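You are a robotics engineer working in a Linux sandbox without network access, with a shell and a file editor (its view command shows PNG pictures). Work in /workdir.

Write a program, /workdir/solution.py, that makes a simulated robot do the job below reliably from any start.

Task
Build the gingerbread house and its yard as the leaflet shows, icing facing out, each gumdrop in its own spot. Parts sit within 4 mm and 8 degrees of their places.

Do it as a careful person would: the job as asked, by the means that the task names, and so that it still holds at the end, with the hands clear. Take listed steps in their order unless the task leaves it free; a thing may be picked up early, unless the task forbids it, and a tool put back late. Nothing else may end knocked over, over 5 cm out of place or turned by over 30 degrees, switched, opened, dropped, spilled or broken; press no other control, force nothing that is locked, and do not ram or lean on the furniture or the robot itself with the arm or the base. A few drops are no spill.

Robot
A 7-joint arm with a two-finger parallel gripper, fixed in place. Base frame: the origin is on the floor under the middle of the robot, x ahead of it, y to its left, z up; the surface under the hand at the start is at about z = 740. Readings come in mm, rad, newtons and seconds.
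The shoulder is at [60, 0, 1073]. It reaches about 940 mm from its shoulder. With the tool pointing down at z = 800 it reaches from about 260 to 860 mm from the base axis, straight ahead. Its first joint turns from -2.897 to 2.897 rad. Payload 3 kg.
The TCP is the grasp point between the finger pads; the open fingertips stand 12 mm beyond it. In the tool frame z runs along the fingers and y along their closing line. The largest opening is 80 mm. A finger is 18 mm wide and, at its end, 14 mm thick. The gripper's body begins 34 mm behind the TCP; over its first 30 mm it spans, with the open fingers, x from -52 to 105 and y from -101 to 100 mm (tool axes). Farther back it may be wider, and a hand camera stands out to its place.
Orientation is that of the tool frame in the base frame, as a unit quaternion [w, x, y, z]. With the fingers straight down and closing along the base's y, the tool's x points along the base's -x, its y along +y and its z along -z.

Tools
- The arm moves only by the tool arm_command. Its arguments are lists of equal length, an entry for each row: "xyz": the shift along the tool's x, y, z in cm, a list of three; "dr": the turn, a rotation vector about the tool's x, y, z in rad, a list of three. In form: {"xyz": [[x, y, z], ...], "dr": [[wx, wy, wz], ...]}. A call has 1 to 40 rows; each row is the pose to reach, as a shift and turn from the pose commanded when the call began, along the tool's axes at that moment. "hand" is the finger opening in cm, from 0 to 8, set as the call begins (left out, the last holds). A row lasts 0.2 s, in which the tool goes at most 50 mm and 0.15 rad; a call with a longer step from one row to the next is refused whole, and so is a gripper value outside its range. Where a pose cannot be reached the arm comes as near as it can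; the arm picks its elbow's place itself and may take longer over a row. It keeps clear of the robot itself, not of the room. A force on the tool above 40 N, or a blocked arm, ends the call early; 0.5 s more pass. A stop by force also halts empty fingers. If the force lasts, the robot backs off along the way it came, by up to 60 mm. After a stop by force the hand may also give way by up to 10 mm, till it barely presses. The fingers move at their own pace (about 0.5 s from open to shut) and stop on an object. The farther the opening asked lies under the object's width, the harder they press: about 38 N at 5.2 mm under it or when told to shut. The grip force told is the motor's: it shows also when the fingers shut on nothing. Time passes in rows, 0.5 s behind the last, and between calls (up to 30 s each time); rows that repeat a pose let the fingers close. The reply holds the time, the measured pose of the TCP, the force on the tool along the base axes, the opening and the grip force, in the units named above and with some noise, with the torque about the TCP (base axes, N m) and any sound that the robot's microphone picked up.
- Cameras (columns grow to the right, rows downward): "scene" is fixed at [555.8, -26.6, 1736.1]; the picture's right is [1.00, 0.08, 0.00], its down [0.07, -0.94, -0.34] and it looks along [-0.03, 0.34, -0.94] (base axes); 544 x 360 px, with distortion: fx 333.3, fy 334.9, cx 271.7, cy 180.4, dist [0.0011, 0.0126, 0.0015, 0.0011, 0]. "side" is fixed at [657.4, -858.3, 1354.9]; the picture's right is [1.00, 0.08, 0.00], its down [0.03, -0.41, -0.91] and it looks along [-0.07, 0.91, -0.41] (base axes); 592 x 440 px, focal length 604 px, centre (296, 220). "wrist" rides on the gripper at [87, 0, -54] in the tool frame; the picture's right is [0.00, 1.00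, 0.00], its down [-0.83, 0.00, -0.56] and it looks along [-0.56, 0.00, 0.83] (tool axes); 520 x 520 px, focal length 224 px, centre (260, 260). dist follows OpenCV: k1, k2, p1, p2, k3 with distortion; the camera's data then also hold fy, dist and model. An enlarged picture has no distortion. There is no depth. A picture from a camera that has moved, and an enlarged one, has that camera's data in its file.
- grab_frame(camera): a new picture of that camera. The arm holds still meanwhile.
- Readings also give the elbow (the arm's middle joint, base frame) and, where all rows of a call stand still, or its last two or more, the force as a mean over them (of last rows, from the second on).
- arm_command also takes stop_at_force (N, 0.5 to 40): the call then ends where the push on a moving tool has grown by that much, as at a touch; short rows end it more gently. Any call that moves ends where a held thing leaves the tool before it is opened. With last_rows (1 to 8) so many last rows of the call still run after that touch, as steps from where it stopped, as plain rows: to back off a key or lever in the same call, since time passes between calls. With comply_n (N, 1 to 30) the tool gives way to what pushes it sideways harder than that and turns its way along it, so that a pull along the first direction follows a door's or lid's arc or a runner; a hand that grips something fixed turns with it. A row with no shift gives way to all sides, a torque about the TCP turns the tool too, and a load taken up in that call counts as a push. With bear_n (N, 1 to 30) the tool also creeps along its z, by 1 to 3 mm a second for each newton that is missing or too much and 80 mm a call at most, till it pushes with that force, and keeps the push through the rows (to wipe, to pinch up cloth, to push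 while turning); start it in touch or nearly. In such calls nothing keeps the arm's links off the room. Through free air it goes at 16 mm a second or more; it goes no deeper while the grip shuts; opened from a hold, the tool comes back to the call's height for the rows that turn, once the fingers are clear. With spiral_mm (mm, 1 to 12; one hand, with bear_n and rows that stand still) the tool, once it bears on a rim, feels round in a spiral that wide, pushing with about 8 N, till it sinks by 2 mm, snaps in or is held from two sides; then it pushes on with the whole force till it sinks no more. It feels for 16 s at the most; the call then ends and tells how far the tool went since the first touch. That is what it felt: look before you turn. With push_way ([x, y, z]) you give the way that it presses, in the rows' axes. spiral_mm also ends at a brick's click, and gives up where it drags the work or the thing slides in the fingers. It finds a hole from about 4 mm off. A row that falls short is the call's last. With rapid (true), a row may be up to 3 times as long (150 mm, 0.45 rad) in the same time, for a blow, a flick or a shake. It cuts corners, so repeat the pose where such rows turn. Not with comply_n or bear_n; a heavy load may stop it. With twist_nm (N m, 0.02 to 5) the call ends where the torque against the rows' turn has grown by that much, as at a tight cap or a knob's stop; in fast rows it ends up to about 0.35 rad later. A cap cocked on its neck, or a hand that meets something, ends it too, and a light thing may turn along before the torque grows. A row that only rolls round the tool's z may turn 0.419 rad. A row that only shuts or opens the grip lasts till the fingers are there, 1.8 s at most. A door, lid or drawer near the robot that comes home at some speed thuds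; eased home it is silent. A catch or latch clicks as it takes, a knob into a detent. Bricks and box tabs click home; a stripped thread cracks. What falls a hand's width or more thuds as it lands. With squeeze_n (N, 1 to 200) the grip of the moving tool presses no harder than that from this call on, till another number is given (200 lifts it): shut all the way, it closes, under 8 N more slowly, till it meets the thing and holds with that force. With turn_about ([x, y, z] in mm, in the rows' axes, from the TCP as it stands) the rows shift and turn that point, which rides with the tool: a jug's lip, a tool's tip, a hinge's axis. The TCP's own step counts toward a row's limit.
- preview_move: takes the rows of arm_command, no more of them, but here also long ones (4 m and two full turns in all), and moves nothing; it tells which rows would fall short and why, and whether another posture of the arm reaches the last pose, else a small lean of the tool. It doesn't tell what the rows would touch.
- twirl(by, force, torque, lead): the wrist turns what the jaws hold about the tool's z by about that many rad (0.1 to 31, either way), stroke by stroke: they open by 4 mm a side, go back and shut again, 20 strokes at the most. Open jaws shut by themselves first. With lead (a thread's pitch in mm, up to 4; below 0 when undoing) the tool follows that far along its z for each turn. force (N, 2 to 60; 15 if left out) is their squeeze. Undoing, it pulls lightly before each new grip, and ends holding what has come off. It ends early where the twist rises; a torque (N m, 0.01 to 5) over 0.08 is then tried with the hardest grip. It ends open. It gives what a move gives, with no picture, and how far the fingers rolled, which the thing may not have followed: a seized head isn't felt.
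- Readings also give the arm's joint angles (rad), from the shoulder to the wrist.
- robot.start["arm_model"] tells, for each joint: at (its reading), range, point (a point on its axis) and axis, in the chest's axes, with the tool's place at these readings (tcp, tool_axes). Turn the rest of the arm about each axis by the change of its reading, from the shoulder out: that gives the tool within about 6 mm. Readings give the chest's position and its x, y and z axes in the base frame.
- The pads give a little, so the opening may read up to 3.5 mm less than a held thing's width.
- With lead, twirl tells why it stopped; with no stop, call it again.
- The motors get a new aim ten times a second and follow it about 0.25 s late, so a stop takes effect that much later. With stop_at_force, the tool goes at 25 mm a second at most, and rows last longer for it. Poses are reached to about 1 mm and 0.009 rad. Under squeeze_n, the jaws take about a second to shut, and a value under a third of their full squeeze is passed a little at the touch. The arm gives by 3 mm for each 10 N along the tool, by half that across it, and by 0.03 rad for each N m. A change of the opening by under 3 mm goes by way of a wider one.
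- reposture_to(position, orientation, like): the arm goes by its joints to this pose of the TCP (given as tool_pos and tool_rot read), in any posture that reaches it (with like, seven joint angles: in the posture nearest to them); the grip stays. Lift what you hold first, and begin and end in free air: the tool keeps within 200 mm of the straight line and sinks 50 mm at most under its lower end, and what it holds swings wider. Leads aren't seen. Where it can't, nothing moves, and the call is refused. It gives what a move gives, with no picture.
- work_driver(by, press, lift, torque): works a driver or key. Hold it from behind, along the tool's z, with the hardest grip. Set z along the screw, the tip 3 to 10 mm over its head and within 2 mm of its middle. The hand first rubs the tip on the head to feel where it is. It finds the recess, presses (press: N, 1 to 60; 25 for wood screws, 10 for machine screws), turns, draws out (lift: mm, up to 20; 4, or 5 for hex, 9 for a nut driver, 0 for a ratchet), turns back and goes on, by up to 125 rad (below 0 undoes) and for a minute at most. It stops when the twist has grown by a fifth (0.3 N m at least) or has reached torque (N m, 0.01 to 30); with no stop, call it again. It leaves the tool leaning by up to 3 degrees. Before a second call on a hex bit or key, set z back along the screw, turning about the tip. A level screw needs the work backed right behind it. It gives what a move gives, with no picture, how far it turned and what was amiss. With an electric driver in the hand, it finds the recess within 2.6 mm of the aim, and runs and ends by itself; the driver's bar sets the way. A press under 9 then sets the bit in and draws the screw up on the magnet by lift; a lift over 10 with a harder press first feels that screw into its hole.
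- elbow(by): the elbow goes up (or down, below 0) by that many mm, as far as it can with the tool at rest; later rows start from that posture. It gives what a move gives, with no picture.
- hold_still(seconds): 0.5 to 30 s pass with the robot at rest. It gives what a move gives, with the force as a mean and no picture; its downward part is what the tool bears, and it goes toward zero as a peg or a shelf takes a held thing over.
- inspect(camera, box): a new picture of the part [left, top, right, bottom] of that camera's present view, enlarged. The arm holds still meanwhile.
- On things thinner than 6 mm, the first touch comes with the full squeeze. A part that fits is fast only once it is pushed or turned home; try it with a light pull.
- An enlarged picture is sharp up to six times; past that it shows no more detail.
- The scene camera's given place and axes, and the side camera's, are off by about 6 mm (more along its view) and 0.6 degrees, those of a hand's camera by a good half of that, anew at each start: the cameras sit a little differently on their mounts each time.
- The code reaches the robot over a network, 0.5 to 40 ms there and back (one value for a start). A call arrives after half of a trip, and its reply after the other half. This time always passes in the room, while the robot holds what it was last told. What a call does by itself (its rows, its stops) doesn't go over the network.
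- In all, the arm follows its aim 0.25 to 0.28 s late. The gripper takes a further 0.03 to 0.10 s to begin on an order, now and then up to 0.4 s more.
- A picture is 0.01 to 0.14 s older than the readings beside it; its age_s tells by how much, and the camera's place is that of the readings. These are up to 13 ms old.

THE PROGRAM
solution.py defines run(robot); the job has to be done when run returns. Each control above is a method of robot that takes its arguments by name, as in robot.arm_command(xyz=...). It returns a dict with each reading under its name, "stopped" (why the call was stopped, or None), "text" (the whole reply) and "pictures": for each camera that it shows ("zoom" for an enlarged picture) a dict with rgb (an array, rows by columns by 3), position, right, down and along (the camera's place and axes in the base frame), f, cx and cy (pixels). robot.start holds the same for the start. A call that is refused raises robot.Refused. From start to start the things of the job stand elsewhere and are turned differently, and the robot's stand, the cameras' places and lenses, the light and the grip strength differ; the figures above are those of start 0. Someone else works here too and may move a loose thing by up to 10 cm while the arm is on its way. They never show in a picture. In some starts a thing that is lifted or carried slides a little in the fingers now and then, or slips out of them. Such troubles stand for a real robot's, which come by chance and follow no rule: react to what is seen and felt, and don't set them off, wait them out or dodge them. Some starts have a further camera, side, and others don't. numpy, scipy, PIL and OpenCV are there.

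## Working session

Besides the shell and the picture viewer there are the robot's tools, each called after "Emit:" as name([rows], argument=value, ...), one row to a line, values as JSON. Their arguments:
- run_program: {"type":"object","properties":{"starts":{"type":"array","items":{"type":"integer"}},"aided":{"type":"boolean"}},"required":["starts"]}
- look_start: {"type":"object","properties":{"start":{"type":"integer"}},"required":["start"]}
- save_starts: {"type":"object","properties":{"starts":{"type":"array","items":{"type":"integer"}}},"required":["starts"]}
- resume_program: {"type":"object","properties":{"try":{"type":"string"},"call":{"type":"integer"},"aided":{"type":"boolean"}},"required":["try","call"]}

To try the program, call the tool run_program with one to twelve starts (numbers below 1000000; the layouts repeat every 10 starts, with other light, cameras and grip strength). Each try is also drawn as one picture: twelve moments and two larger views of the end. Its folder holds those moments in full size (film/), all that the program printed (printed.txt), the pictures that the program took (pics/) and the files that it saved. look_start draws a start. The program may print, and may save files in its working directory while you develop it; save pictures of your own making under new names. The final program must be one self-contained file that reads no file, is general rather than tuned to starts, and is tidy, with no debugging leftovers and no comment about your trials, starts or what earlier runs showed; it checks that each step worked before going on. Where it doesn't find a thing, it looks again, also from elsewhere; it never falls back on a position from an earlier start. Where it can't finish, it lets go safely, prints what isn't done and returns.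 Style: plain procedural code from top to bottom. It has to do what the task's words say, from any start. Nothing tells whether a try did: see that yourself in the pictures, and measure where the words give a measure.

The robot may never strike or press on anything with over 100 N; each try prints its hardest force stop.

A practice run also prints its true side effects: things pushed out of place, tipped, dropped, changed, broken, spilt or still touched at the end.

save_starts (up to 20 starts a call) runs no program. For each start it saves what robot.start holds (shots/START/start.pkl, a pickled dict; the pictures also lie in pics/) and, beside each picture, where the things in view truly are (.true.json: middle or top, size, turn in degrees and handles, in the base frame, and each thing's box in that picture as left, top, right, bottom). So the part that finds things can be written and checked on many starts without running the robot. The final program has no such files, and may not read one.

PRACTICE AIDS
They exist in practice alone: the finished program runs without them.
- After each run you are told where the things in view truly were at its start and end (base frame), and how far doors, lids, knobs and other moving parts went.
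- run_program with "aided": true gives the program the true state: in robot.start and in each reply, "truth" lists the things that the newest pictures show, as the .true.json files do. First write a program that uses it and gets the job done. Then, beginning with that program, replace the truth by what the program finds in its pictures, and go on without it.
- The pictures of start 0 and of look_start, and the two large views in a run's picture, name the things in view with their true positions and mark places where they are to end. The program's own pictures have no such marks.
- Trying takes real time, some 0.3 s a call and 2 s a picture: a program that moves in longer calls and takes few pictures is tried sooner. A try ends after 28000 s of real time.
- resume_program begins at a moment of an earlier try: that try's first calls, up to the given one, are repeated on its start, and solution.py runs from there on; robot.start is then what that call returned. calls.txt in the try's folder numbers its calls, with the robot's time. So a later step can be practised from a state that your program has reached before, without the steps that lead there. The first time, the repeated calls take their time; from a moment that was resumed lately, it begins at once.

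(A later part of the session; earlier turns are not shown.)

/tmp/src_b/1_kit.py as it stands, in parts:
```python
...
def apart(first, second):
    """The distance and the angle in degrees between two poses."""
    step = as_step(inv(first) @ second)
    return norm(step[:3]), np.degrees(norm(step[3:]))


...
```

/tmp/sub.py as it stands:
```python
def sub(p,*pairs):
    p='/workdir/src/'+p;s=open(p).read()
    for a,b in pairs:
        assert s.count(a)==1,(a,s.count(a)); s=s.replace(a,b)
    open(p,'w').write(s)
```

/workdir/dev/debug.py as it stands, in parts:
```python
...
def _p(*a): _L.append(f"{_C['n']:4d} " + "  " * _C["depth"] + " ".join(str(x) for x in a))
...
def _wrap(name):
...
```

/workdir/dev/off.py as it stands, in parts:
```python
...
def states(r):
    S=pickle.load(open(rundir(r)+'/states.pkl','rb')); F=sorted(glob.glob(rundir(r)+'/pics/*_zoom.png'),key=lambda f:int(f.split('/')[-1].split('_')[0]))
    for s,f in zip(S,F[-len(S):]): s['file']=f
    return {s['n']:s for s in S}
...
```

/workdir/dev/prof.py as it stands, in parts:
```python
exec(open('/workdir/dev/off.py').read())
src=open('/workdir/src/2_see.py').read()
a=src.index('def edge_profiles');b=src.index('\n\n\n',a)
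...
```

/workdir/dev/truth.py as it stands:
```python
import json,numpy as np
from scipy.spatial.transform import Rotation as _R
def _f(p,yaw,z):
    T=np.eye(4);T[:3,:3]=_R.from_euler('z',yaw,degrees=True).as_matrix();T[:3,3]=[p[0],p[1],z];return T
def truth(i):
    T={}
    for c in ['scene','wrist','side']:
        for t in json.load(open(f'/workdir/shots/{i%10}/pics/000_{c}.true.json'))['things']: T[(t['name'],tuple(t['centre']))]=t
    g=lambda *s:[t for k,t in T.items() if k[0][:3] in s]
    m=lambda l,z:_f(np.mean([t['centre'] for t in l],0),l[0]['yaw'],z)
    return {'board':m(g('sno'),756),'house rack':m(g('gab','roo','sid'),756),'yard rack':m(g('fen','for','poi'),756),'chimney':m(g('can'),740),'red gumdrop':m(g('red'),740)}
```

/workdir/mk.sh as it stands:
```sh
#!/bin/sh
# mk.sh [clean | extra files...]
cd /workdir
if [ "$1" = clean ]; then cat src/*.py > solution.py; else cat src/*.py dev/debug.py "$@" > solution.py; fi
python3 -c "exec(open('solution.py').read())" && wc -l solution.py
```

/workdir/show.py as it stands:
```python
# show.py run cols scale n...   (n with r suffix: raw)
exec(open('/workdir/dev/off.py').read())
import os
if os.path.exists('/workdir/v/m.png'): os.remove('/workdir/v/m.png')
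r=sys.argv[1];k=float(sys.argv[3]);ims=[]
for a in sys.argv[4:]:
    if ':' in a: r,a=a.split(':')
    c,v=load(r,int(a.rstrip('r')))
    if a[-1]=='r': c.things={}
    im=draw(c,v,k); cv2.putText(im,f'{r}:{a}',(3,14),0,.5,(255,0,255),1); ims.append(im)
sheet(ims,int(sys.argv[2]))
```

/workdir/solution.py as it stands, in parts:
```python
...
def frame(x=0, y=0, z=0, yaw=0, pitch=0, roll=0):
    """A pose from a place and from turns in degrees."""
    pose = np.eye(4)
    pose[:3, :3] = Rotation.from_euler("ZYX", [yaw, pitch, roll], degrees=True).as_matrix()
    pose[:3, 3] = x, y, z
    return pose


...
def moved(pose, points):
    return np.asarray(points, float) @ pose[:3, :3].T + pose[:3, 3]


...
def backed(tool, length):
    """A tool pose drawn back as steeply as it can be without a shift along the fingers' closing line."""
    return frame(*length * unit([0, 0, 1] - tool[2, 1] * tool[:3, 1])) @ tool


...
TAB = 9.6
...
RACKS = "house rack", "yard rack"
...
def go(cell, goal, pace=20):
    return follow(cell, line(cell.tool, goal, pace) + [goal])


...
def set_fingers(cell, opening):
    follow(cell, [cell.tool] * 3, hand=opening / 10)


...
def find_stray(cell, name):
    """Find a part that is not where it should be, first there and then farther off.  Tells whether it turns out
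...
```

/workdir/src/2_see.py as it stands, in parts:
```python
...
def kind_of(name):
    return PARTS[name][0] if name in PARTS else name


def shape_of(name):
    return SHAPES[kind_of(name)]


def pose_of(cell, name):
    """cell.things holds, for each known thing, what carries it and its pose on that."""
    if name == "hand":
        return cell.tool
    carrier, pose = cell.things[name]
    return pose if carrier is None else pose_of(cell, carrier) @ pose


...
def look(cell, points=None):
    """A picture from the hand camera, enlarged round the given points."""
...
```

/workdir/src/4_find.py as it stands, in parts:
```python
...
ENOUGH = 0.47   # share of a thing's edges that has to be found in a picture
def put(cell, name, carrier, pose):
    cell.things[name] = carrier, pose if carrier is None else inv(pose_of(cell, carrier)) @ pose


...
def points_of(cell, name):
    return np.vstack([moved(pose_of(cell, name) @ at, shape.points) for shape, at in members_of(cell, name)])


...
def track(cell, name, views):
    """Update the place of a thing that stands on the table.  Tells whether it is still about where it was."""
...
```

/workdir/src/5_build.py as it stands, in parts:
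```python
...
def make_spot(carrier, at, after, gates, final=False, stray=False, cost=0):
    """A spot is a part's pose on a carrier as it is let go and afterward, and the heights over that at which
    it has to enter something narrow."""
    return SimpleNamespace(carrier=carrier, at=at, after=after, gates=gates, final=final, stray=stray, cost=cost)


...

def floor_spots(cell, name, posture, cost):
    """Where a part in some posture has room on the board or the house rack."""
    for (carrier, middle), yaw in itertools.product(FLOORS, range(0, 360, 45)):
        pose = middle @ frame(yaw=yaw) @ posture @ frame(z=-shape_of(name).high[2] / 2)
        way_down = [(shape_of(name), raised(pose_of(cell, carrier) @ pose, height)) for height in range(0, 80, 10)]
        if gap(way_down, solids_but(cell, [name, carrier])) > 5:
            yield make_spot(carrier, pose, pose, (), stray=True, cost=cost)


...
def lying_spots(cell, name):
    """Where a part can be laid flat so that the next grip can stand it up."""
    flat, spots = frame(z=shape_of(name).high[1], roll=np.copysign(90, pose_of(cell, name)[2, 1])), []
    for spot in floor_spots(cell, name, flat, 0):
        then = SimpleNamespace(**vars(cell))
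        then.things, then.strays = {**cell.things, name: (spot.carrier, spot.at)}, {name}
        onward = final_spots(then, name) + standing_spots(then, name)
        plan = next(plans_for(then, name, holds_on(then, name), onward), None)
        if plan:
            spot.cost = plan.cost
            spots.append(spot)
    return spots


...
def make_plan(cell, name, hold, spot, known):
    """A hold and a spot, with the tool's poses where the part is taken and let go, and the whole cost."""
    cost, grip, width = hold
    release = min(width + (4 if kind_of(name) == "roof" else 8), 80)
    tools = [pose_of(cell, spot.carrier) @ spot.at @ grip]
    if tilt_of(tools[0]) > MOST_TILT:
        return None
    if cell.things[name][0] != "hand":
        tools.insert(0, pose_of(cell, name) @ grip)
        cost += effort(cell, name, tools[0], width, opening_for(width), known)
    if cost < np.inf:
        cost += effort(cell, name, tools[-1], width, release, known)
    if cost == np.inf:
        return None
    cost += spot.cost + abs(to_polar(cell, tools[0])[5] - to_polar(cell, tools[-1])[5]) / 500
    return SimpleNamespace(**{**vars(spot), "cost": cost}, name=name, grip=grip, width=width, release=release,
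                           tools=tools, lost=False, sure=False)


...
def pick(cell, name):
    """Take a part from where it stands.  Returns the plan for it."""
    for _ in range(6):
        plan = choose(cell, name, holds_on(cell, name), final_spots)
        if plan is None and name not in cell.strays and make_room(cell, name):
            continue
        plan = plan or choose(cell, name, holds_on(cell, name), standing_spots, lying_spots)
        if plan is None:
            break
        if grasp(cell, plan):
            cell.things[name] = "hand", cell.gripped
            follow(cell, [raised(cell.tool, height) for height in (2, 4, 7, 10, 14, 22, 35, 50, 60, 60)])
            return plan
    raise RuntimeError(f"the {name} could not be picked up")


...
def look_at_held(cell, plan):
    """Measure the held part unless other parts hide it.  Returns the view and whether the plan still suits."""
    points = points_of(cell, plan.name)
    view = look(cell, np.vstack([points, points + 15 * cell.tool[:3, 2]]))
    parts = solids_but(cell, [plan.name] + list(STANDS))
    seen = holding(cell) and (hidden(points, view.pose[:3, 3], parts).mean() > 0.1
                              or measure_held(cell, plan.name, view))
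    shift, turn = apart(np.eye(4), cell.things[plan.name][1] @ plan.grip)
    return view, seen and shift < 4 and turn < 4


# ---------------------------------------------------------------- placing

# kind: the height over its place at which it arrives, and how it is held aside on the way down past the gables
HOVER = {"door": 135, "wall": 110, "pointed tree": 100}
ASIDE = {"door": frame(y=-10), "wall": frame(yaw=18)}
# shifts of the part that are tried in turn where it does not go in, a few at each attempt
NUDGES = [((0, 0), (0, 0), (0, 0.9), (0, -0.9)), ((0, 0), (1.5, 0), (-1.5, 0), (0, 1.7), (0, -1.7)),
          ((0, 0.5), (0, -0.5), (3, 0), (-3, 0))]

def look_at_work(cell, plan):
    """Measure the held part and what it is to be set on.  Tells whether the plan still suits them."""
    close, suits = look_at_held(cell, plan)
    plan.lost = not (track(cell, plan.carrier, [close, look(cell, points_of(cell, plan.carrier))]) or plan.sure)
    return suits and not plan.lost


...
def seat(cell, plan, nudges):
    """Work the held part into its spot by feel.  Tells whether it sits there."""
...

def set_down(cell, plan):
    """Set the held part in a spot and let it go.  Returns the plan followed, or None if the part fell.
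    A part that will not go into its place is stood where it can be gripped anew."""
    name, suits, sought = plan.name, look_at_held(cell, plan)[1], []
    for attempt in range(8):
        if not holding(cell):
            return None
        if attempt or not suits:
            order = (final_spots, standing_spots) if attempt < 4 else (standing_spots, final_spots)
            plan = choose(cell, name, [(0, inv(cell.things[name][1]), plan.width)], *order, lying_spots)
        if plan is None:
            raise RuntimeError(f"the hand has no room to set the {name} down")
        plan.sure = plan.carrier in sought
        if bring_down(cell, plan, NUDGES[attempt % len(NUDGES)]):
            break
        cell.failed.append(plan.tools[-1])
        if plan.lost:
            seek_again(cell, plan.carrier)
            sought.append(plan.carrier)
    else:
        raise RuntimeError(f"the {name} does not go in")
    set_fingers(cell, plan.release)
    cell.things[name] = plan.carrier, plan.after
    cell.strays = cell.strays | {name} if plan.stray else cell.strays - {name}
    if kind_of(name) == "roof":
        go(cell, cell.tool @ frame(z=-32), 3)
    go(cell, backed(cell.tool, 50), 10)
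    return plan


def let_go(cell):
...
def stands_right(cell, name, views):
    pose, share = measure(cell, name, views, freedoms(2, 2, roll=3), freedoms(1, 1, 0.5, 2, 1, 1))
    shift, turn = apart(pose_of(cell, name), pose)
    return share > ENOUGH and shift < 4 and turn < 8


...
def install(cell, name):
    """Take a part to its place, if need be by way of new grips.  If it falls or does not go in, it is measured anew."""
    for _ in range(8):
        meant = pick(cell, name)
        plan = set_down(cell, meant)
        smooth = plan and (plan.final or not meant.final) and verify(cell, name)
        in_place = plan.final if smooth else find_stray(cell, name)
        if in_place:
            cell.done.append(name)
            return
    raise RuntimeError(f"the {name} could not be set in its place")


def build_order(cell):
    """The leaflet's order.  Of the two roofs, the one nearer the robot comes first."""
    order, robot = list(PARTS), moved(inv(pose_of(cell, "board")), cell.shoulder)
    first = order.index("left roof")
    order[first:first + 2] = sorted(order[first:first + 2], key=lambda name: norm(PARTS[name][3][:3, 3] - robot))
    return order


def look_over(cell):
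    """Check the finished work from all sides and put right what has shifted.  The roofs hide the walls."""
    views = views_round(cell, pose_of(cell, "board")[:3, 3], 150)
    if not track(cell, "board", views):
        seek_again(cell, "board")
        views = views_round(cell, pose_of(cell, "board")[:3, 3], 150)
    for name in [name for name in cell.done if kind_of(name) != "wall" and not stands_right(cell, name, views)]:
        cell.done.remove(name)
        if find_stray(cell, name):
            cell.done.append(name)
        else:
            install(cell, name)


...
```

```bash
cd /workdir && python3 lg.py 38.88 108 140 | cut -c1-220; python3 show.py 38.88 3 0.6 $(python3 -c "
exec(open('dev/off.py').read());print(*[n for n in states('38.88') if 112<n<128][:6])")
```

```text
108 . 3 [325.8 496.2 799.8] F [-0.3 -0.5 -0.7] w 14.4 {h1.5} T[0.2 -0.3 -1.2] 0 
109 . 6 [325.8 495.1 849.4] F [-0.2 0.6 0.7] w 14.4
110 fit board 4 [-0.02 -0.52 -0.17] share 0.76 
110 fit wall 1 [0.1 -0.08 0.29 0.26 0.46 -0.03] share 0.83 
110 >pick right wall
111 <choose right wall cost 1.8 grip [0. 0. 43. 0. 0. 180.] board 90.0 True
112 . 38 [131.8 380.8 859.8] F [0.2 -0.8 -0.5] w 20.6 {h2.1}
113 fit house rack 4 [0.02 0.19 -0.05] share 0.8 
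114 . 2 [132.3 380.9 841.4] F [1.3 -0.1 -0.7] w 20.6
115 . 12 [132.2 379.8 799.6] F [-0.7 -0.1 -0.3] w 20.6 {s5}
115 <settle True [0.07 0.56 -0.29 0. -0.11 -0.02] n=0
116 . 3 [132.2 379.8 799.6] F [-0.6 1.0 -0.3] w 6.6 {h0.0} 
117 . 10 [132.1 379.5 859.3] F [-0.1 -0.6 -0.3] w 5.6 T[-0. 0.5 -20.5] 0
117 >set_down right wall 
118 INHAND [2.44 0. 18.53 0. 0.67 0. ] best share 0.95 fits 57
119 <choose right wall cost 0.0 grip [-2.1 0. 61.9 0. 0.8 180. ] board 90.0 True
120 . 33 [303.3 572.2 1029.6] F [0.9 -0.4 -1.7] w 0.2 STOP  27: the held thing left the tool; the commanded pose is now the measured one T[19.1 74. -213. ] 0 
120 <travel False [1.075 0.258 0.103 1.836 -0.035 1.052 0.581] [22.57 -5.64 -101.76 0.24 0.84 -14.2 ]
121 . 2 [302.6 571.9 1030.7] F [-0.3 0.4 -0.3] w 0.2 T[19.2 74.4 -213.9] 0 
121 >find_stray right wall
122 . 11 [235.8 597.9 1030.7] F [-0.3 0.3 -0.2] w 39.8 {h4} 
124 . 15 [273.1 504.6 1031.2] F [-0.6 -0.5 0.5] w 39.8 {h4} 
126 . 16 [364.7 543.2 1029.0] F [0.5 -0.1 -0.1] w 39.8 {h4} 
128 . 15 [327.3 634.1 1031.2] F [0.2 0.4 0.2] w 39.8 {h4} 
129 fit board 4 [-0.04 -0.22 0.02] share 0.53 
129 >locate right wall _ _ _
129 fit wall 1 [0.05 -0.32 0.37 -0.1 0.8 0.66] share 0.78 
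129 fit wall 1 [-0. 0.03 0.04 -0.18 0.01 -0.03] share 0.78 
129 fit wall 1 [0. -0.03 -0.04 0.18 -0.02 0.04] share 0.78 
129 fit wall 1 [-0. 0.02 0.04 -0.19 0.01 -0.04] share 0.78 
129 fit wall 1 [0. -0.02 -0.06 0.23 -0.02 0.03] share 0.77 
129 fit wall 1 [0. 0.02 0.06 -0.24 0.02 -0.04] share 0.78 
129 fit wall 1 [-0.07 -0.47 -0.44 0.29 0.65 -0.48] share 0.54 
129 fit wall 1 [0. 0.03 0.03 -0.03 -0.01 -0.03] share 0.54 
129 fit wall 1 [0. 0.01 -0.02 0.07 -0.02 0.02] share 0.54 
129 fit wall 1 [-0. -0.01 0. -0.06 0.03 -0.01] share 0.54 
129 fit wall 1 [0. 0.01 0.01 0. -0.02 -0.01] share 0.53 
129 fit wall 1 [0. 0. -0.02 0.06 -0.02 0.02] share 0.54 
129 fit wall 1 [0.63 5.22 0.79 -15.8 0.51 -0.18] share 0.74 
129 fit wall 1 [-0.03 0.3 0.57 -3.21 0.04 0.02] share 0.78 
129 fit wall 1 [-0. 0.03 0.04 -0.18 0.01 -0.03] share 0.78 
129 fit wall 1 [0. -0.02 -0.03 0.17 -0.01 0.04] share 0.78 
129 fit wall 1 [-0. 0.02 0.04 -0.18 0.01 -0.04] share 0.78 
129 fit wall 1 [0. -0.02 -0.04 0.16 -0.01 0.04] share 0.78 
129 fit wall 1 [-0.6 4.89 -0.22 12.96 -0.08 0.98] share 0.47 
129 fit wall 1 [-0. 0.19 -0.77 3.8 0.44 -0.7 ] share 0.54 
129 fit wall 1 [-0.01 0.2 -0.49 2.5 -0.1 -0.04] share 0.54 
129 fit wall 1 [-0. -0.02 -0. -0.07 0.01 0.01] share 0.54 
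129 fit wall 1 [0. 0.01 0.02 -0. -0.01 -0.01] share 0.53 
129 fit wall 1 [0. 0. -0.02 0.06 -0.02 0.02] share 0.54 
129 fit wall 1 [1.17 -2.21 -2.09 1.72 -2.49 1.88] share 0.22 
129 fit wall 1 [-0.57 -0.07 0.46 2.57 -0.94 -0.34] share 0.25 
129 fit wall 1 [0.13 -0.32 0.25 1.56 0.25 -0.24] share 0.26 
129 fit wall 1 [-0.13 -0.21 0.13 0.76 0.2 0.52] share 0.26 
129 fit wall 1 [0.08 -0.15 0.12 0.54 0.06 0.2 ] share 0.26 
129 fit wall 1 [0.03 -0.07 -0.02 -0.12 -0.01 -0.02] share 0.26 
129 fit wall 1 [-3.42 -4.21 2.43 -1.19 0.12 -2.33] share 0.18 
129 fit wall 1 [-0.2 -0.96 0.27 -3.19 1.34 -0.6 ] share 0.19 
129 fit wall 1 [0. -0.4 0.2 0.24 -0.44 -0.8 ] share 0.19 
129 fit wall 1 [0.05 -0.01 -0.06 0.19 -0.19 -0.15] share 0.19 
129 fit wall 1 [0.02 -0.11 -0.29 1.34 -0.44 0.19] share 0.19 
129 fit wall 1 [0. 0.06 -0.15 -0.51 -0.04 0.18] share 0.19 
129 fit wall 1 [-0.42 3.44 -2.67 1.79 -4.61 0.87] share 0.3 
129 fit wall 1 [0.61 1.22 0.4 -1.29 -4.93 3.77] share 0.35 
129 fit wall 1 [0.13 1.73 0.08 0.13 -0.26 2.71] share 0.35 
129 fit wall 1 [-0.16 2.54 -0.2 -1.48 -0.73 2.99] share 0.37 
129 fit wall 1 [0.53 1.57 0.23 4.34 -0.04 -1.01] share 0.42 
129 fit wall 1 [0.44 1.77 0.04 12.17 -0.74 -2.03] share 0.65 
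129 fit wall 1 [0.65 6.65 0.4 -0.64 -1.66 3.82] share 0.35 
129 fit wall 1 [-0.12 0.88 -1.1 -0.46 0.21 1.12] share 0.4 
129 fit wall 1 [-0.08 0.56 -0.72 -0.55 -0.08 0.08] share 0.43 
129 fit wall 1 [0. -0.09 -0.11 -0.47 -0.03 -0.05] share 0.43 
129 fit wall 1 [-0.09 -0.94 -0.24 -6.28 -0.23 -2.98] share 0.38 
129 fit wall 1 [-0.12 -0.06 -0.12 -1.02 -0.22 -0.97] share 0.37 
129 fit wall 1 [-0.49 -3.52 -0.74 4.12 -3.5 1.44] share 0.22 
129 fit wall 1 [-0.12 -1.74 -0.62 11.93 -3.64 -4.17] share 0.25 
129 fit wall 1 [0.17 -0.97 0.85 6.77 -1.86 -3.07] share 0.29 
129 fit wall 1 [-0.17 -1.49 -0.19 3.75 -0.16 -4.89] share 0.33 
129 fit wall 1 [-0.13 -0.42 -0.49 -4.08 0.48 -5.59] share 0.38 
129 fit wall 1 [0.01 -0.19 -0.14 0.05 0.49 -1.11] share 0.4 
129 fit wall 1 [0.02 -3.38 0.06 -0.43 -6.36 0.24] share 0.22 
129 fit wall 1 [0.07 -1.43 0.36 -8.02 -0.55 7.34] share 0.19 
129 fit wall 1 [0.45 -3.24 0.56 -9.5 0.45 2.14] share 0.29 
129 fit wall 1 [0.66 -5.53 -0.36 2.07 1.52 0.64] share 0.38 
129 fit wall 1 [0.29 -1.97 0.18 -6.54 0.04 3.6 ] share 0.42 
129 fit wall 1 [0.02 -1.4 0.01 -11.52 -0.14 3.39] share 0.63 
129 fit wall 1 [1.57 3.39 0.13 2.49 1.21 -3.58] share 0.15 
129 fit wall 1 [0.24 1.54 -0.36 3.41 6.38 -8.56] share 0.2 
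129 fit wall 1 [1.9 0.65 -0.77 1.88 3.17 -2.18] share 0.18 
129 fit wall 1 [-0.67 1.6 -1.38 3.19 5.39 -1.66] share 0.26 
129 fit wall 1 [-0.6 5.39 0.96 11.14 6.64 -2.36] share 0.42 
129 fit wall 1 [-0.11 1.08 -0.66 5.39 0.76 -1.18] share 0.54 
129 fit wall 1 [2.75 3.37 -0.44 -1.79 1.03 3.56] share 0.18 
129 fit wall 1 [-0.32 0.19 0.56 -1.09 3.77 4.37] share 0.16 
129 fit wall 1 [-2.89 1.63 -0.38 -2.24 4.4 3.23] share 0.19 
129 fit wall 1 [-0.56 1.28 0.83 -2.81 4.66 3.27] share 0.22 
129 fit wall 1 [-1.54 6.67 -0.43 -12.98 9. 5.23] share 0.5 
129 fit wall 1 [0.13 1.58 1.37 -8.9 1.34 -0.37] share 0.77 
129 fit wall 1 [1.53 -5.89 2.99 -3.02 4.41 10.58] share 0.38 
129 fit wall 1 [-1.21 -3.03 0.79 -2.67 2.86 8.94] share 0.77 
129 fit wall 1 [-0.02 -0.05 0.03 0.17 -0.02 0.09] share 0.78 
129 fit wall 1 [-0. 0.03 -0.03 -0.16 0.02 0.03] share 0.78 
129 fit wall 1 [0. -0.02 0.04 0.19 -0.01 -0.04] share 0.78 
129 fit wall 1 [-0. 0.02 -0.05 -0.2 0.01 0.04] share 0.78 
129 fit wall 1 [-1.22 -4.19 -2.4 2.03 1.46 -3.6 ] share 0.27 
129 fit wall 1 [0.59 -3.73 -1.21 4.39 5.29 -13.39] share 0.47 
129 fit wall 1 [0.34 -1.01 -0.16 -0.86 0.31 -2.6 ] share 0.54 
129 fit wall 1 [0. 0.01 -0.02 -0.05 0.01 -0. ] share 0.53 
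129 fit wall 1 [-0. -0.02 0.03 0.06 0. -0.02] share 0.54 
129 fit wall 1 [-0. -0. -0.02 -0.05 0.02 0.02] share 0.54 
129 fit wall 1 [1.21 -0.73 -0.22 0.66 0.44 -0.3 ] share 0.17 
129 fit wall 1 [0.3 0.18 0.43 -8.41 -7.71 6.67] share 0.19 
129 fit wall 1 [-0.18 2.26 -2.26 -2.41 -2.87 -0.23] share 0.17 
129 fit wall 1 [-0.19 1.12 -0.3 -2.18 -1.11 0.08] share 0.19 
129 fit wall 1 [-0.94 -0.26 -0.4 -0.21 -0.91 -0.18] share 0.18 
129 fit wall 1 [-1.71 -1.35 -0.37 -0.6 -0.43 -0.39] share 0.2 
129 fit wall 1 [-3.42 3.45 3.99 -0.13 -0.91 1.33] share 0.16 
129 fit wall 1 [0.07 0.32 -0.02 3.08 2.8 1.26] share 0.15 
129 fit wall 1 [-0.03 0.38 -0.08 0.05 -0.03 0.24] share 0.16 
129 fit wall 1 [-1.56 1.38 2.32 -0.06 -3.65 0.34] share 0.14 
129 fit wall 1 [-0.44 0.11 0.56 0.92 -0.52 -1.48] share 0.14 
129 fit wall 1 [-1.67 3.17 0.87 -0.3 -0.38 0.51] share 0.14 
129 fit wall 1 [-3.45 -0.33 2.16 0.16 -1.34 0.19] share 0.14 
129 fit wall 1 [-0.16 0.86 -0.47 5.4 4.67 4.03] share 0.19 
129 fit wall 1 [-0.58 0.57 -0.61 0.48 -1.52 -1.23] share 0.19 
129 fit wall 1 [2.14 0.81 0.52 -0.46 -1.82 0.44] share 0.21 
129 fit wall 1 [-0.19 0.13 -0.14 -0.14 -0.72 -0.01] share 0.18 
129 fit wall 1 [-0.06 0.2 -0.04 -0.33 -0.18 -0.19] share 0.18 
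129 fit wall 1 [-7.21 4.68 0.5 0.34 0.5 0.94] share 0.0 
129 fit wall 1 [-0. 0. -0.] share 0.0 
129 fit wall 1 [-0. 0. -0.] share 0.0 
129 fit wall 1 [-0. 0. -0.] share 0.0 
129 fit wall 1 [-0. 0. -0.] share 0.0 
129 fit wall 1 [-0. 0. -0.] share 0.0 
129 fit wall 1 [6.58 -0.02 12.5 ] share 0.22 
129 fit wall 1 [-0.11 -0.37 4.83] share 0.74 
129 fit wall 1 [-0.29 -0.29 -25.11] share 0.74 
129 fit wall 1 [-4.78 4.59 3.99] share 0.2 
129 fit wall 1 [-8.03 8.01 -0.17] share 0.24 
129 fit wall 1 [-4.06 7.1 0.98] share 0.17 
129 fit wall 1 [-0.79 2.95 23.84] share 0.23 
129 fit wall 1 [0.11 0.36 4.99] share 0.51 
129 fit wall 1 [0.33 0.35 -24.92] share 0.52 
129 fit wall 1 [2.59 2.99 -2.53] share 0.16 
129 fit wall 1 [6.79 9.24 9.72] share 0.23 
129 fit wall 1 [2.71 4.11 2.53] share 0.2 
129 fit wall 1 [1.09 -4.57 0.88] share 0.07 
129 fit wall 1 [8.5 -6.74 -7.97] share 0.07 
129 fit wall 1 [6.04 -8.47 -25.35] share 0.1 
129 fit wall 1 [5.38 -3.83 1.91] share 0.08 
129 fit wall 1 [-3.07 3.35 14.37] share 0.1 
129 fit wall 1 [7.57 -3.79 11.38] share 0.09 
129 fit wall 1 [-2.99 4.88 -0.59] share 0.09 
129 fit wall 1 [7.39 4.46 -8.37] share 0.08 
129 fit wall 1 [-4.75 7.84 -23.79] share 0.07 
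129 fit wall 1 [5.9 7.86 22.28] share 0.1 
129 fit wall 1 [2.87 -3.82 15.06] share 0.14 
129 fit wall 1 [-2.72 8.41 -14.03] share 0.12 
129 fit wall 1 [6.75 -6.66 11.45] share 0.09 
129 fit wall 1 [-0.29 -5.62 -6.92] share 0.08 
129 fit wall 1 [-2.42 -2.71 -19.79] share 0.1 
129 fit wall 1 [-1.29 -5.36 20.43] share 0.13 
129 fit wall 1 [-2.22 -6.82 9.27] share 0.14 
129 fit wall 1 [-2.02 8.6 1.18] share 0.1 
129 fit wall 1 [-6.75 6.66 11.45] share 0.09 
129 fit wall 1 [0.29 5.62 -6.92] share 0.08 
129 fit wall 1 [2.42 2.71 -19.79] share 0.1 
129 fit wall 1 [1.29 5.36 20.43] share 0.13 
129 fit wall 1 [2.22 6.82 9.27] share 0.14 
129 fit wall 1 [2.02 -8.6 1.18] share 0.1 
129 fit wall 1 [3.71 -2.01 14.78] share 0.09 
129 fit wall 1 [1.8 -6.64 -7.43] share 0.12 
129 fit wall 1 [-2.1 -4.08 -23.06] share 0.14 
129 fit wall 1 [-0.67 -7.43 17.37] share 0.12 
129 fit wall 1 [-3.01 -6.01 10.17] share 0.13 
129 fit wall 1 [-2.71 7.86 0.24] share 0.13 
129 fit wall 1 [-3.71 2.03 14.83] share 0.09 
129 fit wall 1 [-1.8 6.64 -7.43] share 0.12 
129 fit wall 1 [2.1 4.08 -23.06] share 0.14 
129 fit wall 1 [0.67 7.43 17.37] share 0.12 
129 fit wall 1 [3.01 6.01 10.17] share 0.13 
129 fit wall 1 [2.71 -7.86 0.23] share 0.13 
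129 <locate [328.4 640.8 759.3 34.9 0.1 90.7]
129 <find_stray False
129 >pick right wall
129 <choose None
130 <choose right wall cost 62.6 grip [0. 12.4 -9.6 90. -60. -0. ] board 90.0 False
131 . 25 [322.1 649.5 831.5] F [-0.1 0.3 0.2] w 66.0 {hnp.float64(6.6)}
132 . 2 [322.8 648.6 813.9] F [0.2 0.1 0.0] w 66.0
133 . 12 [323.4 648.7 772.8] F [0.1 -0.4 -0.9] w 66.0 {s5}
133 <settle True [0.54 -0.41 -0.5 -0.18 0.18 -0.05] n=0
134 . 3 [323.4 648.8 772.8] F [0.5 -0.2 -0.3] w 50.7 {h0.0} 
135 . 10 [323.6 648.5 832.5] F [0.8 -0.4 0.9] w 50.7 T[-0.2 -0.3 -0.9] 90
135 >set_down right wall 
136 INHAND [1.27 0. -1.14 0. -1.75 -0. ] best share 0.92 fits 6
137 . 40 [437.5 431.2 840.1] F [-0.5 0.1 0.1] w 50.7 T[-0.5 -0.5 -0.6] 92
138 . 3 [438.3 431.8 815.5] F [0.7 -0.4 -0.7] w 50.7 T[-0.3 -0.9 -0. ] 89
139 INHAND [0.1 0. 0.09 0. -0.02 0. ] best share 0.92 fits 4
140 fit board 4 [-0.14 0.54 0.13] share 0.82 
```

View /workdir/v/m.png

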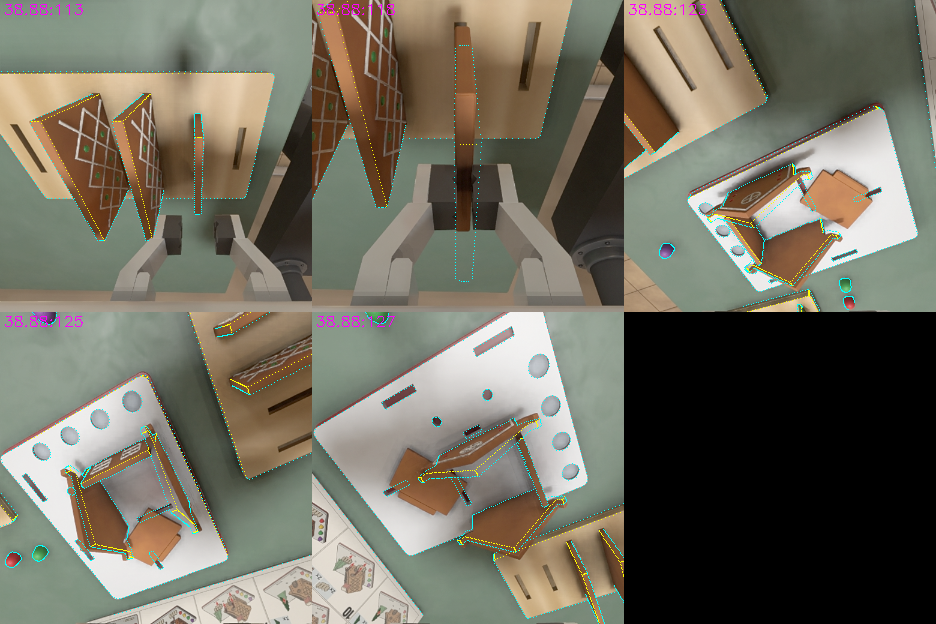

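```bash
cd /workdir && cat slides.py; python3 - <<'E'
import glob,re,numpy as np
seen=set()
for d in sorted(glob.glob('/workdir/runs/0*')):
    try: L=open(d+'/log.txt').read().split('\n')
    except: continue
    nm=None
    for i,l in enumerate(L):
        m=re.search(r'>pick (.*)',l)
        if m: nm=m[1]
        if 'INHAND' in l:
            v=np.array(l.split('[')[1].split(']')[0].split(),float)
            if v[2]>7 and not any('DROP' in x for x in L[max(0,i-12):i]): print(d[-14:].split('/')[-1],nm,l.split()[0],v[[0,2,4]].round(0),'FELL' if any('left the tool' in x for x in L[i:i+14]) else '')
        if 'left the tool' in l and not any('DROP' in x for x in L[max(0,i-3):i+4]): print(d.split('/')[-1],nm,'LEFT',' '.join(l.split()[:6]),l.split('STOP')[1][:14])
E
```

```text
import sys,glob,re,numpy as np
for d in sorted(glob.glob(f'/workdir/runs/{int(sys.argv[1]):03d}_*')):
    prev=None;pl=''
    for l in open(d+'/log.txt'):
        if '>pick' in l: nm=l.split('>pick')[1].strip(); prev=np.zeros(3); k=0
        m=re.search(r' T\[([^]]*)\] (\d+)',l)
        if m and len(sys.argv)>2:
            t=np.array(m[1].split(),float)
            if np.linalg.norm(t-prev)>2.2 and k<4: k+=1;print(d.split('start')[1],nm,l.split()[0],'z',re.search(r'([\d.]+)\] F',l)[1],'T',t,'tilt',m[2],'prev',prev)
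            prev=t
        if 'INHAND' in l:
            v=np.array(re.search(r'\[([^]]*)\]',l)[1].split(),float)
            if np.linalg.norm(v)>2 and k<4: k+=1;print('   ',d.split('start')[1],nm,l.split()[0],v[::2].round(1),l.split('share')[1].strip())
014_start1 front gable 71 [-5. 21. -3.] 
014_start1 front gable 76 [ 2. 10.  7.] 
014_start1 right wall 233 [ 2. 13. -2.] 
014_start3 door 162 [ 0. 11. 15.] 
014_start6 door 145 [-2. 11. 27.] 
014_start9 door 142 [-1. 12. 24.] 
017_start17 chimney LEFT 319 . 10 [321.0, 395.5, 831.0]  stopped in ro
017_start18 left wall 95 [ 0. 11. -0.] 
019_start11 None LEFT 1 . 8 [22.7, 608.8, 897.1]  stopped in ro
020_start20 back gable LEFT 44 . 10 [460.1, 573.0, 896.2]  stopped in ro
022_start35 right wall 122 [ 0. 12. -0.] 
022_start43 pointed tree 447 [ 2. 14.  1.] 
023_start33 right roof 309 [ 2.  9. -0.] 
023_start35 right wall 123 [-0. 12. -0.] 
023_start39 left wall 92 [-0. 16.  1.] 
023_start39 left roof 315 [ 1. 11. -1.] 
025_start50 left wall LEFT 504 . 8 [427.0, 588.0, 1031.1]  stopped in ro
025_start53 pointed tree LEFT 463 . 30 [769.2, 62.5, 1033.4]  stopped in ro
025_start53 pointed tree LEFT 502 . 22 [273.6, 318.8, 1030.0]  stopped in ro
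025_start68 back gable 44 [ 1. 19. -1.] 
025_start74 back gable 45 [-1.  9. -1.] 
035_start109 chimney LEFT 108 . 10 [642.4, -62.9, 819.4]  stopped in ro
036_start82 left wall LEFT 136 . 40 [625.3, 227.9, 1030.6]  stopped in ro
036_start84 left wall 166 [ 0. 10.  0.] 
037_start80 right wall 117 [ 1.  9. -1.] 
037_start82 back gable 45 [ 1.  7. -2.] 
038_start84 right wall 144 [-1. 20. -1.] FELL
038_start84 right wall LEFT 146 . 31 [382.7, 325.0, 1030.6]  stopped in ro
038_start88 right wall 118 [ 2. 19.  1.] FELL
038_start88 right wall LEFT 120 . 33 [303.3, 572.2, 1029.6]  stopped in ro
038_start88 right roof 405 [-1.  9. -0.] 
```

```bash
cd /workdir && cat > /tmp/e5.py <<'E'
exec(open('/tmp/sub.py').read())
sub('2_see.py',
('''    """cell.things holds, for each known thing, what carries it and its pose on that."""
    if name == "hand":
        return cell.tool
    carrier, pose = cell.things[name]
    return pose if carrier is None else pose_of(cell, carrier) @ pose
''','''    """cell.things holds, for each known thing, what carries it (None for the table) and its pose on that."""
    if name in (None, "hand"):
        return cell.tool if name else np.eye(4)
    carrier, pose = cell.things[name]
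    return pose_of(cell, carrier) @ pose
'''))
sub('4_find.py',
('carrier, pose if carrier is None else inv(pose_of(cell, carrier)) @ pose','carrier, inv(pose_of(cell, carrier)) @ pose'))
sub('5_build.py',
('''def floor_spots(''','''def present_spot(cell, name):
    carrier, at = cell.things[name]
    stray = name in cell.strays
    return make_spot(carrier, at, at, (TAB,) if carrier in RACKS and not stray else (), stray=stray)


def floor_spots('''),
('''            cell.things[name] = "hand", cell.gripped
''','''            plan.origin = present_spot(cell, name)
            cell.things[name] = "hand", cell.gripped
'''),
('''    return view, seen and shift < 4 and turn < 4
''','''    return view, seen and shift < 4 and turn < 4


def slipping_out(cell, plan):
    """Whether the held part has slid so far that little of it is left between the pads."""
    bites = []
    for held in (inv(plan.grip), cell.things[plan.name][1]):
        x, _, z = moved(held, shape_of(plan.name).points).T
        bites.append(12 - z[abs(x) < 9].min(initial=12))
    return bites[1] < min(7, bites[0] - 4)
'''),
('''    plan.lost = not (track(cell, plan.carrier, [close, look(cell, points_of(cell, plan.carrier))]) or plan.sure)
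''','''    if plan.carrier:
        plan.lost = not (track(cell, plan.carrier, [close, look(cell, points_of(cell, plan.carrier))]) or plan.sure)
'''),
('''def set_down(cell, plan):
    """Set the held part in a spot and let it go.  Returns the plan followed, or None if the part fell.
    A part that will not go into its place is stood where it can be gripped anew."""
    name, suits, sought = plan.name, look_at_held(cell, plan)[1], []
''','''def release(cell, plan):
    set_fingers(cell, plan.opening)
    cell.things[plan.name] = plan.carrier, plan.after
    cell.strays = cell.strays | {plan.name} if plan.stray else cell.strays - {plan.name}
    if kind_of(plan.name) == "roof":
        go(cell, cell.tool @ frame(z=-32), 3)
    go(cell, backed(cell.tool, 50), 10)


def set_down(cell, plan):
    """Set the held part in a spot and let it go.  Returns the plan followed, or None if the part fell.
    A part that is about to slip out, or that will not go into its place, is stood where it can be gripped anew."""
    name, suits, sought = plan.name, look_at_held(cell, plan)[1], []
    back = SimpleNamespace(**{**vars(plan), **vars(plan.origin), "grip": inv(cell.things[name][1]), "sure": True})
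    if slipping_out(cell, plan) and seat(cell, back, NUDGES[0]):
        release(cell, back)
        return back
'''),
('''NUDGES[attempt % len(NUDGES)]):
            break
''','''NUDGES[attempt % len(NUDGES)]):
            release(cell, plan)
            return plan
'''),
('''    else:
        raise RuntimeError(f"the {name} does not go in")
    set_fingers(cell, plan.release)
    cell.things[name] = plan.carrier, plan.after
    cell.strays = cell.strays | {name} if plan.stray else cell.strays - {name}
    if kind_of(name) == "roof":
        go(cell, cell.tool @ frame(z=-32), 3)
    go(cell, backed(cell.tool, 50), 10)
    return plan
''','''    raise RuntimeError(f"the {name} does not go in")
'''),
('    release = min(width','    opening = min(width'),
('tools[-1], width, release, known','tools[-1], width, opening, known'),
('release=release,','opening=opening,'),
('tools=tools, lost=False','tools=tools, origin=None, lost=False'),
('''    """Take a part to its place, if need be by way of new grips.  If it falls or does not go in, it is measured anew."""
''','''    """Take a part to its place, if need be by way of new grips.  If it falls or does not go in, it is measured anew.
    After a fall, the work so far is checked too."""
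'''),
('smooth = plan and (plan.final','smooth = plan and plan.carrier and (plan.final'),
('''        in_place = plan.final if smooth else find_stray(cell, name)
''','''        in_place = plan.final if smooth else find_stray(cell, name)
        if plan is None:
            look_over(cell)
'''),
('Check the finished work from','Check the work from'),
)
E
python3 /tmp/e5.py; cat rs.py; awk 'length>120' src/*.py; python3 rs.py 38.88 118 "right wall"; tail -22 solution.py | cut -c1-200
```

```text
# rs.py RUN.START picnumber part... : build a resume program with the belief at that picture
exec(open('/workdir/dev/off.py').read())
import base64,zlib,os
s=states(sys.argv[1])[int(sys.argv[2])];s={k:s[k] for k in ('things','done','mount','table','strays') if k in s}
s['arm_model']=pickle.load(open(sorted(glob.glob('/workdir/shots/*/start.pkl'))[0],'rb'))['arm_model']
open('/tmp/state.py','w').write(f"_STATE={base64.b64encode(zlib.compress(pickle.dumps(s)))!r}\n_NAMES={sys.argv[3:]!r}\n")
os.system('/workdir/mk.sh /tmp/state.py dev/x4.py '+os.environ.get('X',''))
1787 solution.py
_STATE=b'eJy9mHtQE1cUhwOEl4BYzFBftMGKRacyolU7iuxq1C1Go+Xlu7gkGzYlZONmo0RRKAqUNoqVix0c3ygWtWqlan10FpWxLVZRx1bstGoRtaNVooMPqmI32d2UJJMYAnr+yNzc87v3fPfs4XCzecKyKJHAYktBtNGPwlWaDB0wj33TCZRUAJkxXKPP0hpi0uQ
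_NAMES=['right wall']

# resume helper: state from a pickle embedded below, then only the named parts
import base64, zlib
def survey(cell):
    s = pickle.loads(zlib.decompress(base64.b64decode(_STATE)))
    cell.things, cell.done, cell.mount, cell.table, cell.calibrated = s["things"], s["done"], s["mount"], s["table"], True
    cell.strays = set(s.get("strays", ()))
    _C["cell"] = cell
    for name in carried_by(cell, "hand"):
        if not holding(cell): find_stray(cell, name)
def build_order(cell): return _NAMES
def look_over(cell): pass
_run2 = _run
def _run(robot):
    s = pickle.loads(zlib.decompress(base64.b64decode(_STATE)))
    robot.start = dict(robot.start)
    robot.start.setdefault("arm_model", s["arm_model"])
    robot.start["pictures"] = {k: robot.r.grab_frame(camera=k)["pictures"][k] for k in ("wrist", "scene")}
    robot.start.update({k: v for k, v in robot.r.hold_still(seconds=0.5).items() if k != "pictures"})
    _run2(robot)
```

```bash
cd /workdir && sed -i '/^def look_over/d; s/if not holding(cell): find_stray(cell, name)/if not holding(cell): find_stray(cell, name); look_over(cell)/' dev/x4.py && python3 rs.py 38.88 118 "right wall"; sed -n '115,123p' runs/038_start88/calls.txt | cut -c1-120
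```

```text
1786 solution.py
115 166.2 s arm_command
116 167.5 s arm_command
117 170.0 s arm_command
118 170.0 s inspect
119 170.8 s preview_move
120 176.6 s arm_command
121 177.6 s arm_command
122 180.3 s arm_command
123 180.3 s inspect
```

Emit:
resume_program(try="038_start88", call=121, aided=true)

```text
start 88: the program ran to its end; ended at 370 s after 63 calls; force stops 0; side effects: none; picture: runs/039_start88/film.png
truly, at the start (base frame, mm): snow board middle [357.0, 573.0, 748.0], turned 93.0 degrees; side wall cookie middle [134.0, 334.0, 778.0], turned 3.0 degrees; gable cookie middle [125.0, 518.0, 803.0], turned 3.0 degrees; roof cookie middle [130.0, 426.0, 786.0], turned 3.0 degrees; fence cookie middle [544.0, 375.0, 766.0], turned -2.0 degrees; peppermint stick middle [596.0, 433.0, 776.0], turned -2.0 degrees; side wall cookie middle [132.0, 380.0, 778.0], turned 3.0 degrees; gable cookie middle [123.0, 564.0, 803.0], turned 3.0 degrees; roof cookie middle [127.0, 472.0, 786.0], turned 3.0 degrees; fence cookie middle [634.0, 371.0, 766.0], turned -2.0 degrees; peppermint stick middle [646.0, 431.0, 776.0], turned -2.0 degrees; door cookie middle [541.0, 435.0, 773.0], turned -2.0 degrees; forked tree cookie middle [549.0, 495.0, 783.0], turned -2.0 degrees; pointed tree cookie middle [639.0, 491.0, 790.0], turned -2.0 degrees; candy chimney middle [727.0, 392.0, 760.0], turned 27.0 degrees; red gumdrop middle [559.0, 577.0, 751.0], turned -12.0 degrees
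truly, at the end (base frame, mm): snow board middle [357.0, 573.0, 748.0], turned 93.0 degrees; side wall cookie middle [326.0, 496.0, 778.0], turned 3.0 degrees; gable cookie middle [369.0, 543.0, 803.0], turned 93.0 degrees; roof cookie middle [130.0, 426.0, 786.0], turned 3.0 degrees; fence cookie middle [544.0, 375.0, 766.0], turned -2.0 degrees; peppermint stick middle [596.0, 433.0, 776.0], turned -2.0 degrees; side wall cookie middle [279.0, 672.0, 797.0], turned 83.0 degrees; gable cookie middle [273.0, 539.0, 803.0], turned -87.0 degrees; roof cookie middle [127.0, 472.0, 786.0], turned 3.0 degrees; fence cookie middle [634.0, 371.0, 766.0], turned -2.0 degrees; peppermint stick middle [646.0, 431.0, 776.0], turned -2.0 degrees; door cookie middle [541.0, 435.0, 773.0], turned -2.0 degrees; forked tree cookie middle [549.0, 495.0, 783.0], turned -2.0 degrees; pointed tree cookie middle [639.0, 491.0, 790.0], turned -2.0 degrees; candy chimney middle [727.0, 392.0, 760.0], turned 27.0 degrees; red gumdrop middle [559.0, 577.0, 751.0], turned -12.0 degrees
Stopped: the right wall could not be picked up.  Not in place: right wall, door, purple gumdrop, green gumdrop, yellow gumdrop, red gumdrop, left roof, right roof, chimney, forked tree, pointed tree, left stick, right stick, left fence, right fence.
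real 866 cpu 748
```

```bash
cd /workdir && python3 lg.py 39.88 0 100 | grep -v "fit wall" | cut -c1-170 | grep -v ' \. [0-9]' | head -60
```

```text
0 >find_stray right wall
8 fit board 4 [0.32 -0.09 0.06] share 0.57 
8 >locate right wall _ _ _
8 <locate [328.1 640.9 759.6 34.9 0. 90.6]
8 <find_stray False
8 >look_over
16 fit board 4 [-0.2 0.08 -0.04] share 0.61 
16 fit gable 1 [0. -0.46 0.48 6.45 -0.24 0.05] share 0.81 
16 fit gable 1 [0.13 -0.54 0.18 6.36 0.09 -0.04] share 0.77 
16 <look_over None
16 >pick right wall
16 <choose None
17 <choose right wall cost 62.0 grip [0. 12.4 -9.6 90. -60. -0. ] board 90.0 False
20 <settle True [0.16 0.08 0.55 -0.02 -0.02 -0.18] n=0
22 >set_down right wall 
23 INHAND [2.24 -0. -0.11 -0. -1.87 0. ] best share 0.91 fits 9
26 INHAND [0.1 0. 0.1 0. -0.02 0. ] best share 0.91 fits 4
27 fit board 4 [-0.34 0.01 0.08] share 0.83 
29 INHAND [-0. 0. -0.01 -0. -0. 0. ] best share 0.93 fits 4
30 fit board 4 [-0.12 0.13 -0.01] share 0.88 
31 <settle True [0.3 0.44 0.84 -0.12 -0.03 -0.15] n=1
37 fit board 5 [0.28 0.11 0.05] share 0.79 
37 >pick right wall
37 <choose None
38 <choose right wall cost 44.8 grip [1.4 12.4 22. -150. 0. -90. ] board 0.0 False
42 <settle True [0.69 -0.52 0.29 0.44 -0.15 -0. ] n=0
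44 >set_down right wall 
45 INHAND [-0.26 0. -0.31 0. -0.34 0. ] best share 0.84 fits 10
47 INHAND [-1.23 -0. 2.4 -0. -0.38 -0. ] best share 0.89 fits 22
48 fit board 4 [0.05 -0.44 -0.09] share 0.75 
50 INHAND [-0. 0. -0.01 -0. -0.03 -0. ] best share 0.9 fits 4
51 fit board 4 [-0.12 -0.15 -0.01] share 0.7 
53 <settle True [0.35 0.32 -0.65 0.06 -0.08 -0.01] n=2
57 fit board 5 [0.41 0.24 0.05] share 0.66 
57 >pick right wall
59 . reposture_to [267.9 671.0 1030.3] F [-0.7 1.1 0.1] w 71.1 {'position': [267.29999999999995 670.9 1030.3065141828997] 'orientation': [-3.656867416824874e-18 0.9982150
59 <choose None
59 <choose None
59 >let_go
60 <let_go None
```

```bash
cd /workdir && cat > /tmp/e6.py <<'E'
exec(open('/tmp/sub.py').read())
sub('5_build.py',
('''    shift, turn = apart(pose_of(cell, name), pose)
    return share > ENOUGH and shift < 4 and turn < 8
''','''    middle = frame(*(shape_of(name).low + shape_of(name).high) / 2)
    shift, turn = apart(pose_of(cell, name) @ middle, pose @ middle)
    return share > ENOUGH and shift < 4 and turn < 8
'''),
('''    """Where a part can be laid flat so that the next grip can stand it up."""
    flat, spots = frame(z=shape_of(name).high[1], roll=np.copysign(90, pose_of(cell, name)[2, 1])), []
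    for spot in floor_spots(cell, name, flat, 0):
''','''    """Where a part can be laid down so that the next grip can stand it up.  A wall on its side stays so."""
    (x, y, _), high, spots = pose_of(cell, name)[2, :3], shape_of(name).high, []
    flat, on_side = frame(z=high[1], roll=np.copysign(90, y)), frame(z=high[0], pitch=np.copysign(90, -x))
    for spot in floor_spots(cell, name, on_side if kind_of(name) == "wall" and abs(x) > 0.9 else flat, 0):
'''))
E
python3 /tmp/e6.py; python3 rs.py 38.88 118 "right wall"
python3 - <<'E'
# how would the stricter check have judged earlier verifications?
import glob,re,numpy as np
H={'gable':47,'wall':22,'door':17,'fence':10,'forked tree':27,'pointed tree':44,'roof':40,'chimney':20,'stick':20,'gumdrop':10}
R={}
for d in sum([glob.glob(f'/workdir/runs/{r:03d}_*') for r in (22,23,24,25,36,37,38)],[]):
    L=open(d+'/log.txt').read().split('\n')
    for i,l in enumerate(L):
        m=re.match(r'\s*\d+ (  )?fit (\D+) 1 \[([^]]*)\] share ([\d.]+)',l)
        if m and m[2] in H and float(m[4])>.47 and (not m[1] or any('>look_over' in x for x in L[max(0,i-45):i])):
            v=np.array(m[3].split(),float);h=H[m[2]]
            R.setdefault(m[2],[]).append(np.linalg.norm(v[:3]+np.cross(np.radians(v[3:]),[0,0,h])))
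for k,v in R.items(): print(k,len(v),np.sort(v)[-5:].round(1))
E
```

```text
1788 solution.py
gable 57 [1.1 1.2 1.3 1.3 1.9]
door 29 [0.9 0.9 1.  1.  1.1]
gumdrop 116 [1.8 1.8 1.9 2.  2.1]
roof 58 [1.  1.  1.  1.1 1.1]
chimney 29 [0.8 0.9 0.9 1.1 1.1]
forked tree 29 [0.7 0.7 0.8 1.3 1.5]
pointed tree 29 [0.9 0.9 1.1 1.2 1.5]
stick 58 [0.9 0.9 0.9 1.  1.1]
fence 56 [1.  1.1 1.2 1.3 1.3]
```

Emit:
resume_program(try="038_start88", call=121, aided=true)

```text
start 88: the program ran to its end; ended at 628 s after 204 calls; force stops 0; side effects: none; picture: runs/040_start88/film.png
truly, at the start (base frame, mm): snow board middle [357.0, 573.0, 748.0], turned 93.0 degrees; side wall cookie middle [134.0, 334.0, 778.0], turned 3.0 degrees; gable cookie middle [125.0, 518.0, 803.0], turned 3.0 degrees; roof cookie middle [130.0, 426.0, 786.0], turned 3.0 degrees; fence cookie middle [544.0, 375.0, 766.0], turned -2.0 degrees; peppermint stick middle [596.0, 433.0, 776.0], turned -2.0 degrees; side wall cookie middle [132.0, 380.0, 778.0], turned 3.0 degrees; gable cookie middle [123.0, 564.0, 803.0], turned 3.0 degrees; roof cookie middle [127.0, 472.0, 786.0], turned 3.0 degrees; fence cookie middle [634.0, 371.0, 766.0], turned -2.0 degrees; peppermint stick middle [646.0, 431.0, 776.0], turned -2.0 degrees; door cookie middle [541.0, 435.0, 773.0], turned -2.0 degrees; forked tree cookie middle [549.0, 495.0, 783.0], turned -2.0 degrees; pointed tree cookie middle [639.0, 491.0, 790.0], turned -2.0 degrees; candy chimney middle [727.0, 392.0, 760.0], turned 27.0 degrees; red gumdrop middle [559.0, 577.0, 751.0], turned -12.0 degrees
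truly, at the end (base frame, mm): snow board middle [357.0, 573.0, 748.0], turned 93.0 degrees; side wall cookie middle [326.0, 496.0, 778.0], turned 3.0 degrees; gable cookie middle [369.0, 543.0, 803.0], turned 93.0 degrees; roof cookie middle [130.0, 426.0, 786.0], turned 3.0 degrees; fence cookie middle [544.0, 375.0, 766.0], turned -2.0 degrees; peppermint stick middle [596.0, 433.0, 776.0], turned -2.0 degrees; side wall cookie middle [322.0, 585.0, 778.0], turned -177.0 degrees; gable cookie middle [279.0, 538.0, 803.0], turned -87.0 degrees; roof cookie middle [128.0, 472.0, 786.0], turned 3.0 degrees; fence cookie middle [634.0, 371.0, 766.0], turned -2.0 degrees; peppermint stick middle [646.0, 431.0, 776.0], turned -2.0 degrees; door cookie middle [541.0, 435.0, 773.0], turned -2.0 degrees; forked tree cookie middle [549.0, 495.0, 783.0], turned -2.0 degrees; pointed tree cookie middle [639.0, 491.0, 790.0], turned -2.0 degrees; candy chimney middle [727.0, 392.0, 760.0], turned 27.0 degrees; red gumdrop middle [559.0, 577.0, 751.0], turned -12.0 degrees
The house and its yard are built.
real 803 cpu 529
```

```bash
cd /workdir && cat > dev/x10.py <<'E'

_grasp0, _set0, _once = grasp, set_fingers, set()
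def grasp(cell, plan):
    if not hasattr(cell, "rng"): cell.rng = np.random.default_rng(int(cell.table * 1e4))
    if _C["n"] > 1500: raise KeyboardInterrupt
    if plan.name not in _once and plan.name == next(n for n in build_order(cell) if n not in cell.done):
        _once.add(plan.name)
        x, _, z = moved(inv(plan.grip), shape_of(plan.name).points).T
        _C["back"] = 12 - z[abs(x) < 9].min() - cell.rng.uniform(2.5, 6) if kind_of(plan.name) not in ("door", "gumdrop") else 0
    return _grasp0(cell, plan)
def set_fingers(cell, opening):
    if opening == 0 and _C.get("back"):
        go(cell, cell.tool @ frame(z=-_C["back"]), 5); _p("SHALLOW", _C.pop("back"))
    _set0(cell, opening)
_wrap("slipping_out")
E
./mk.sh dev/x10.py
```

```text
1782 solution.py
```

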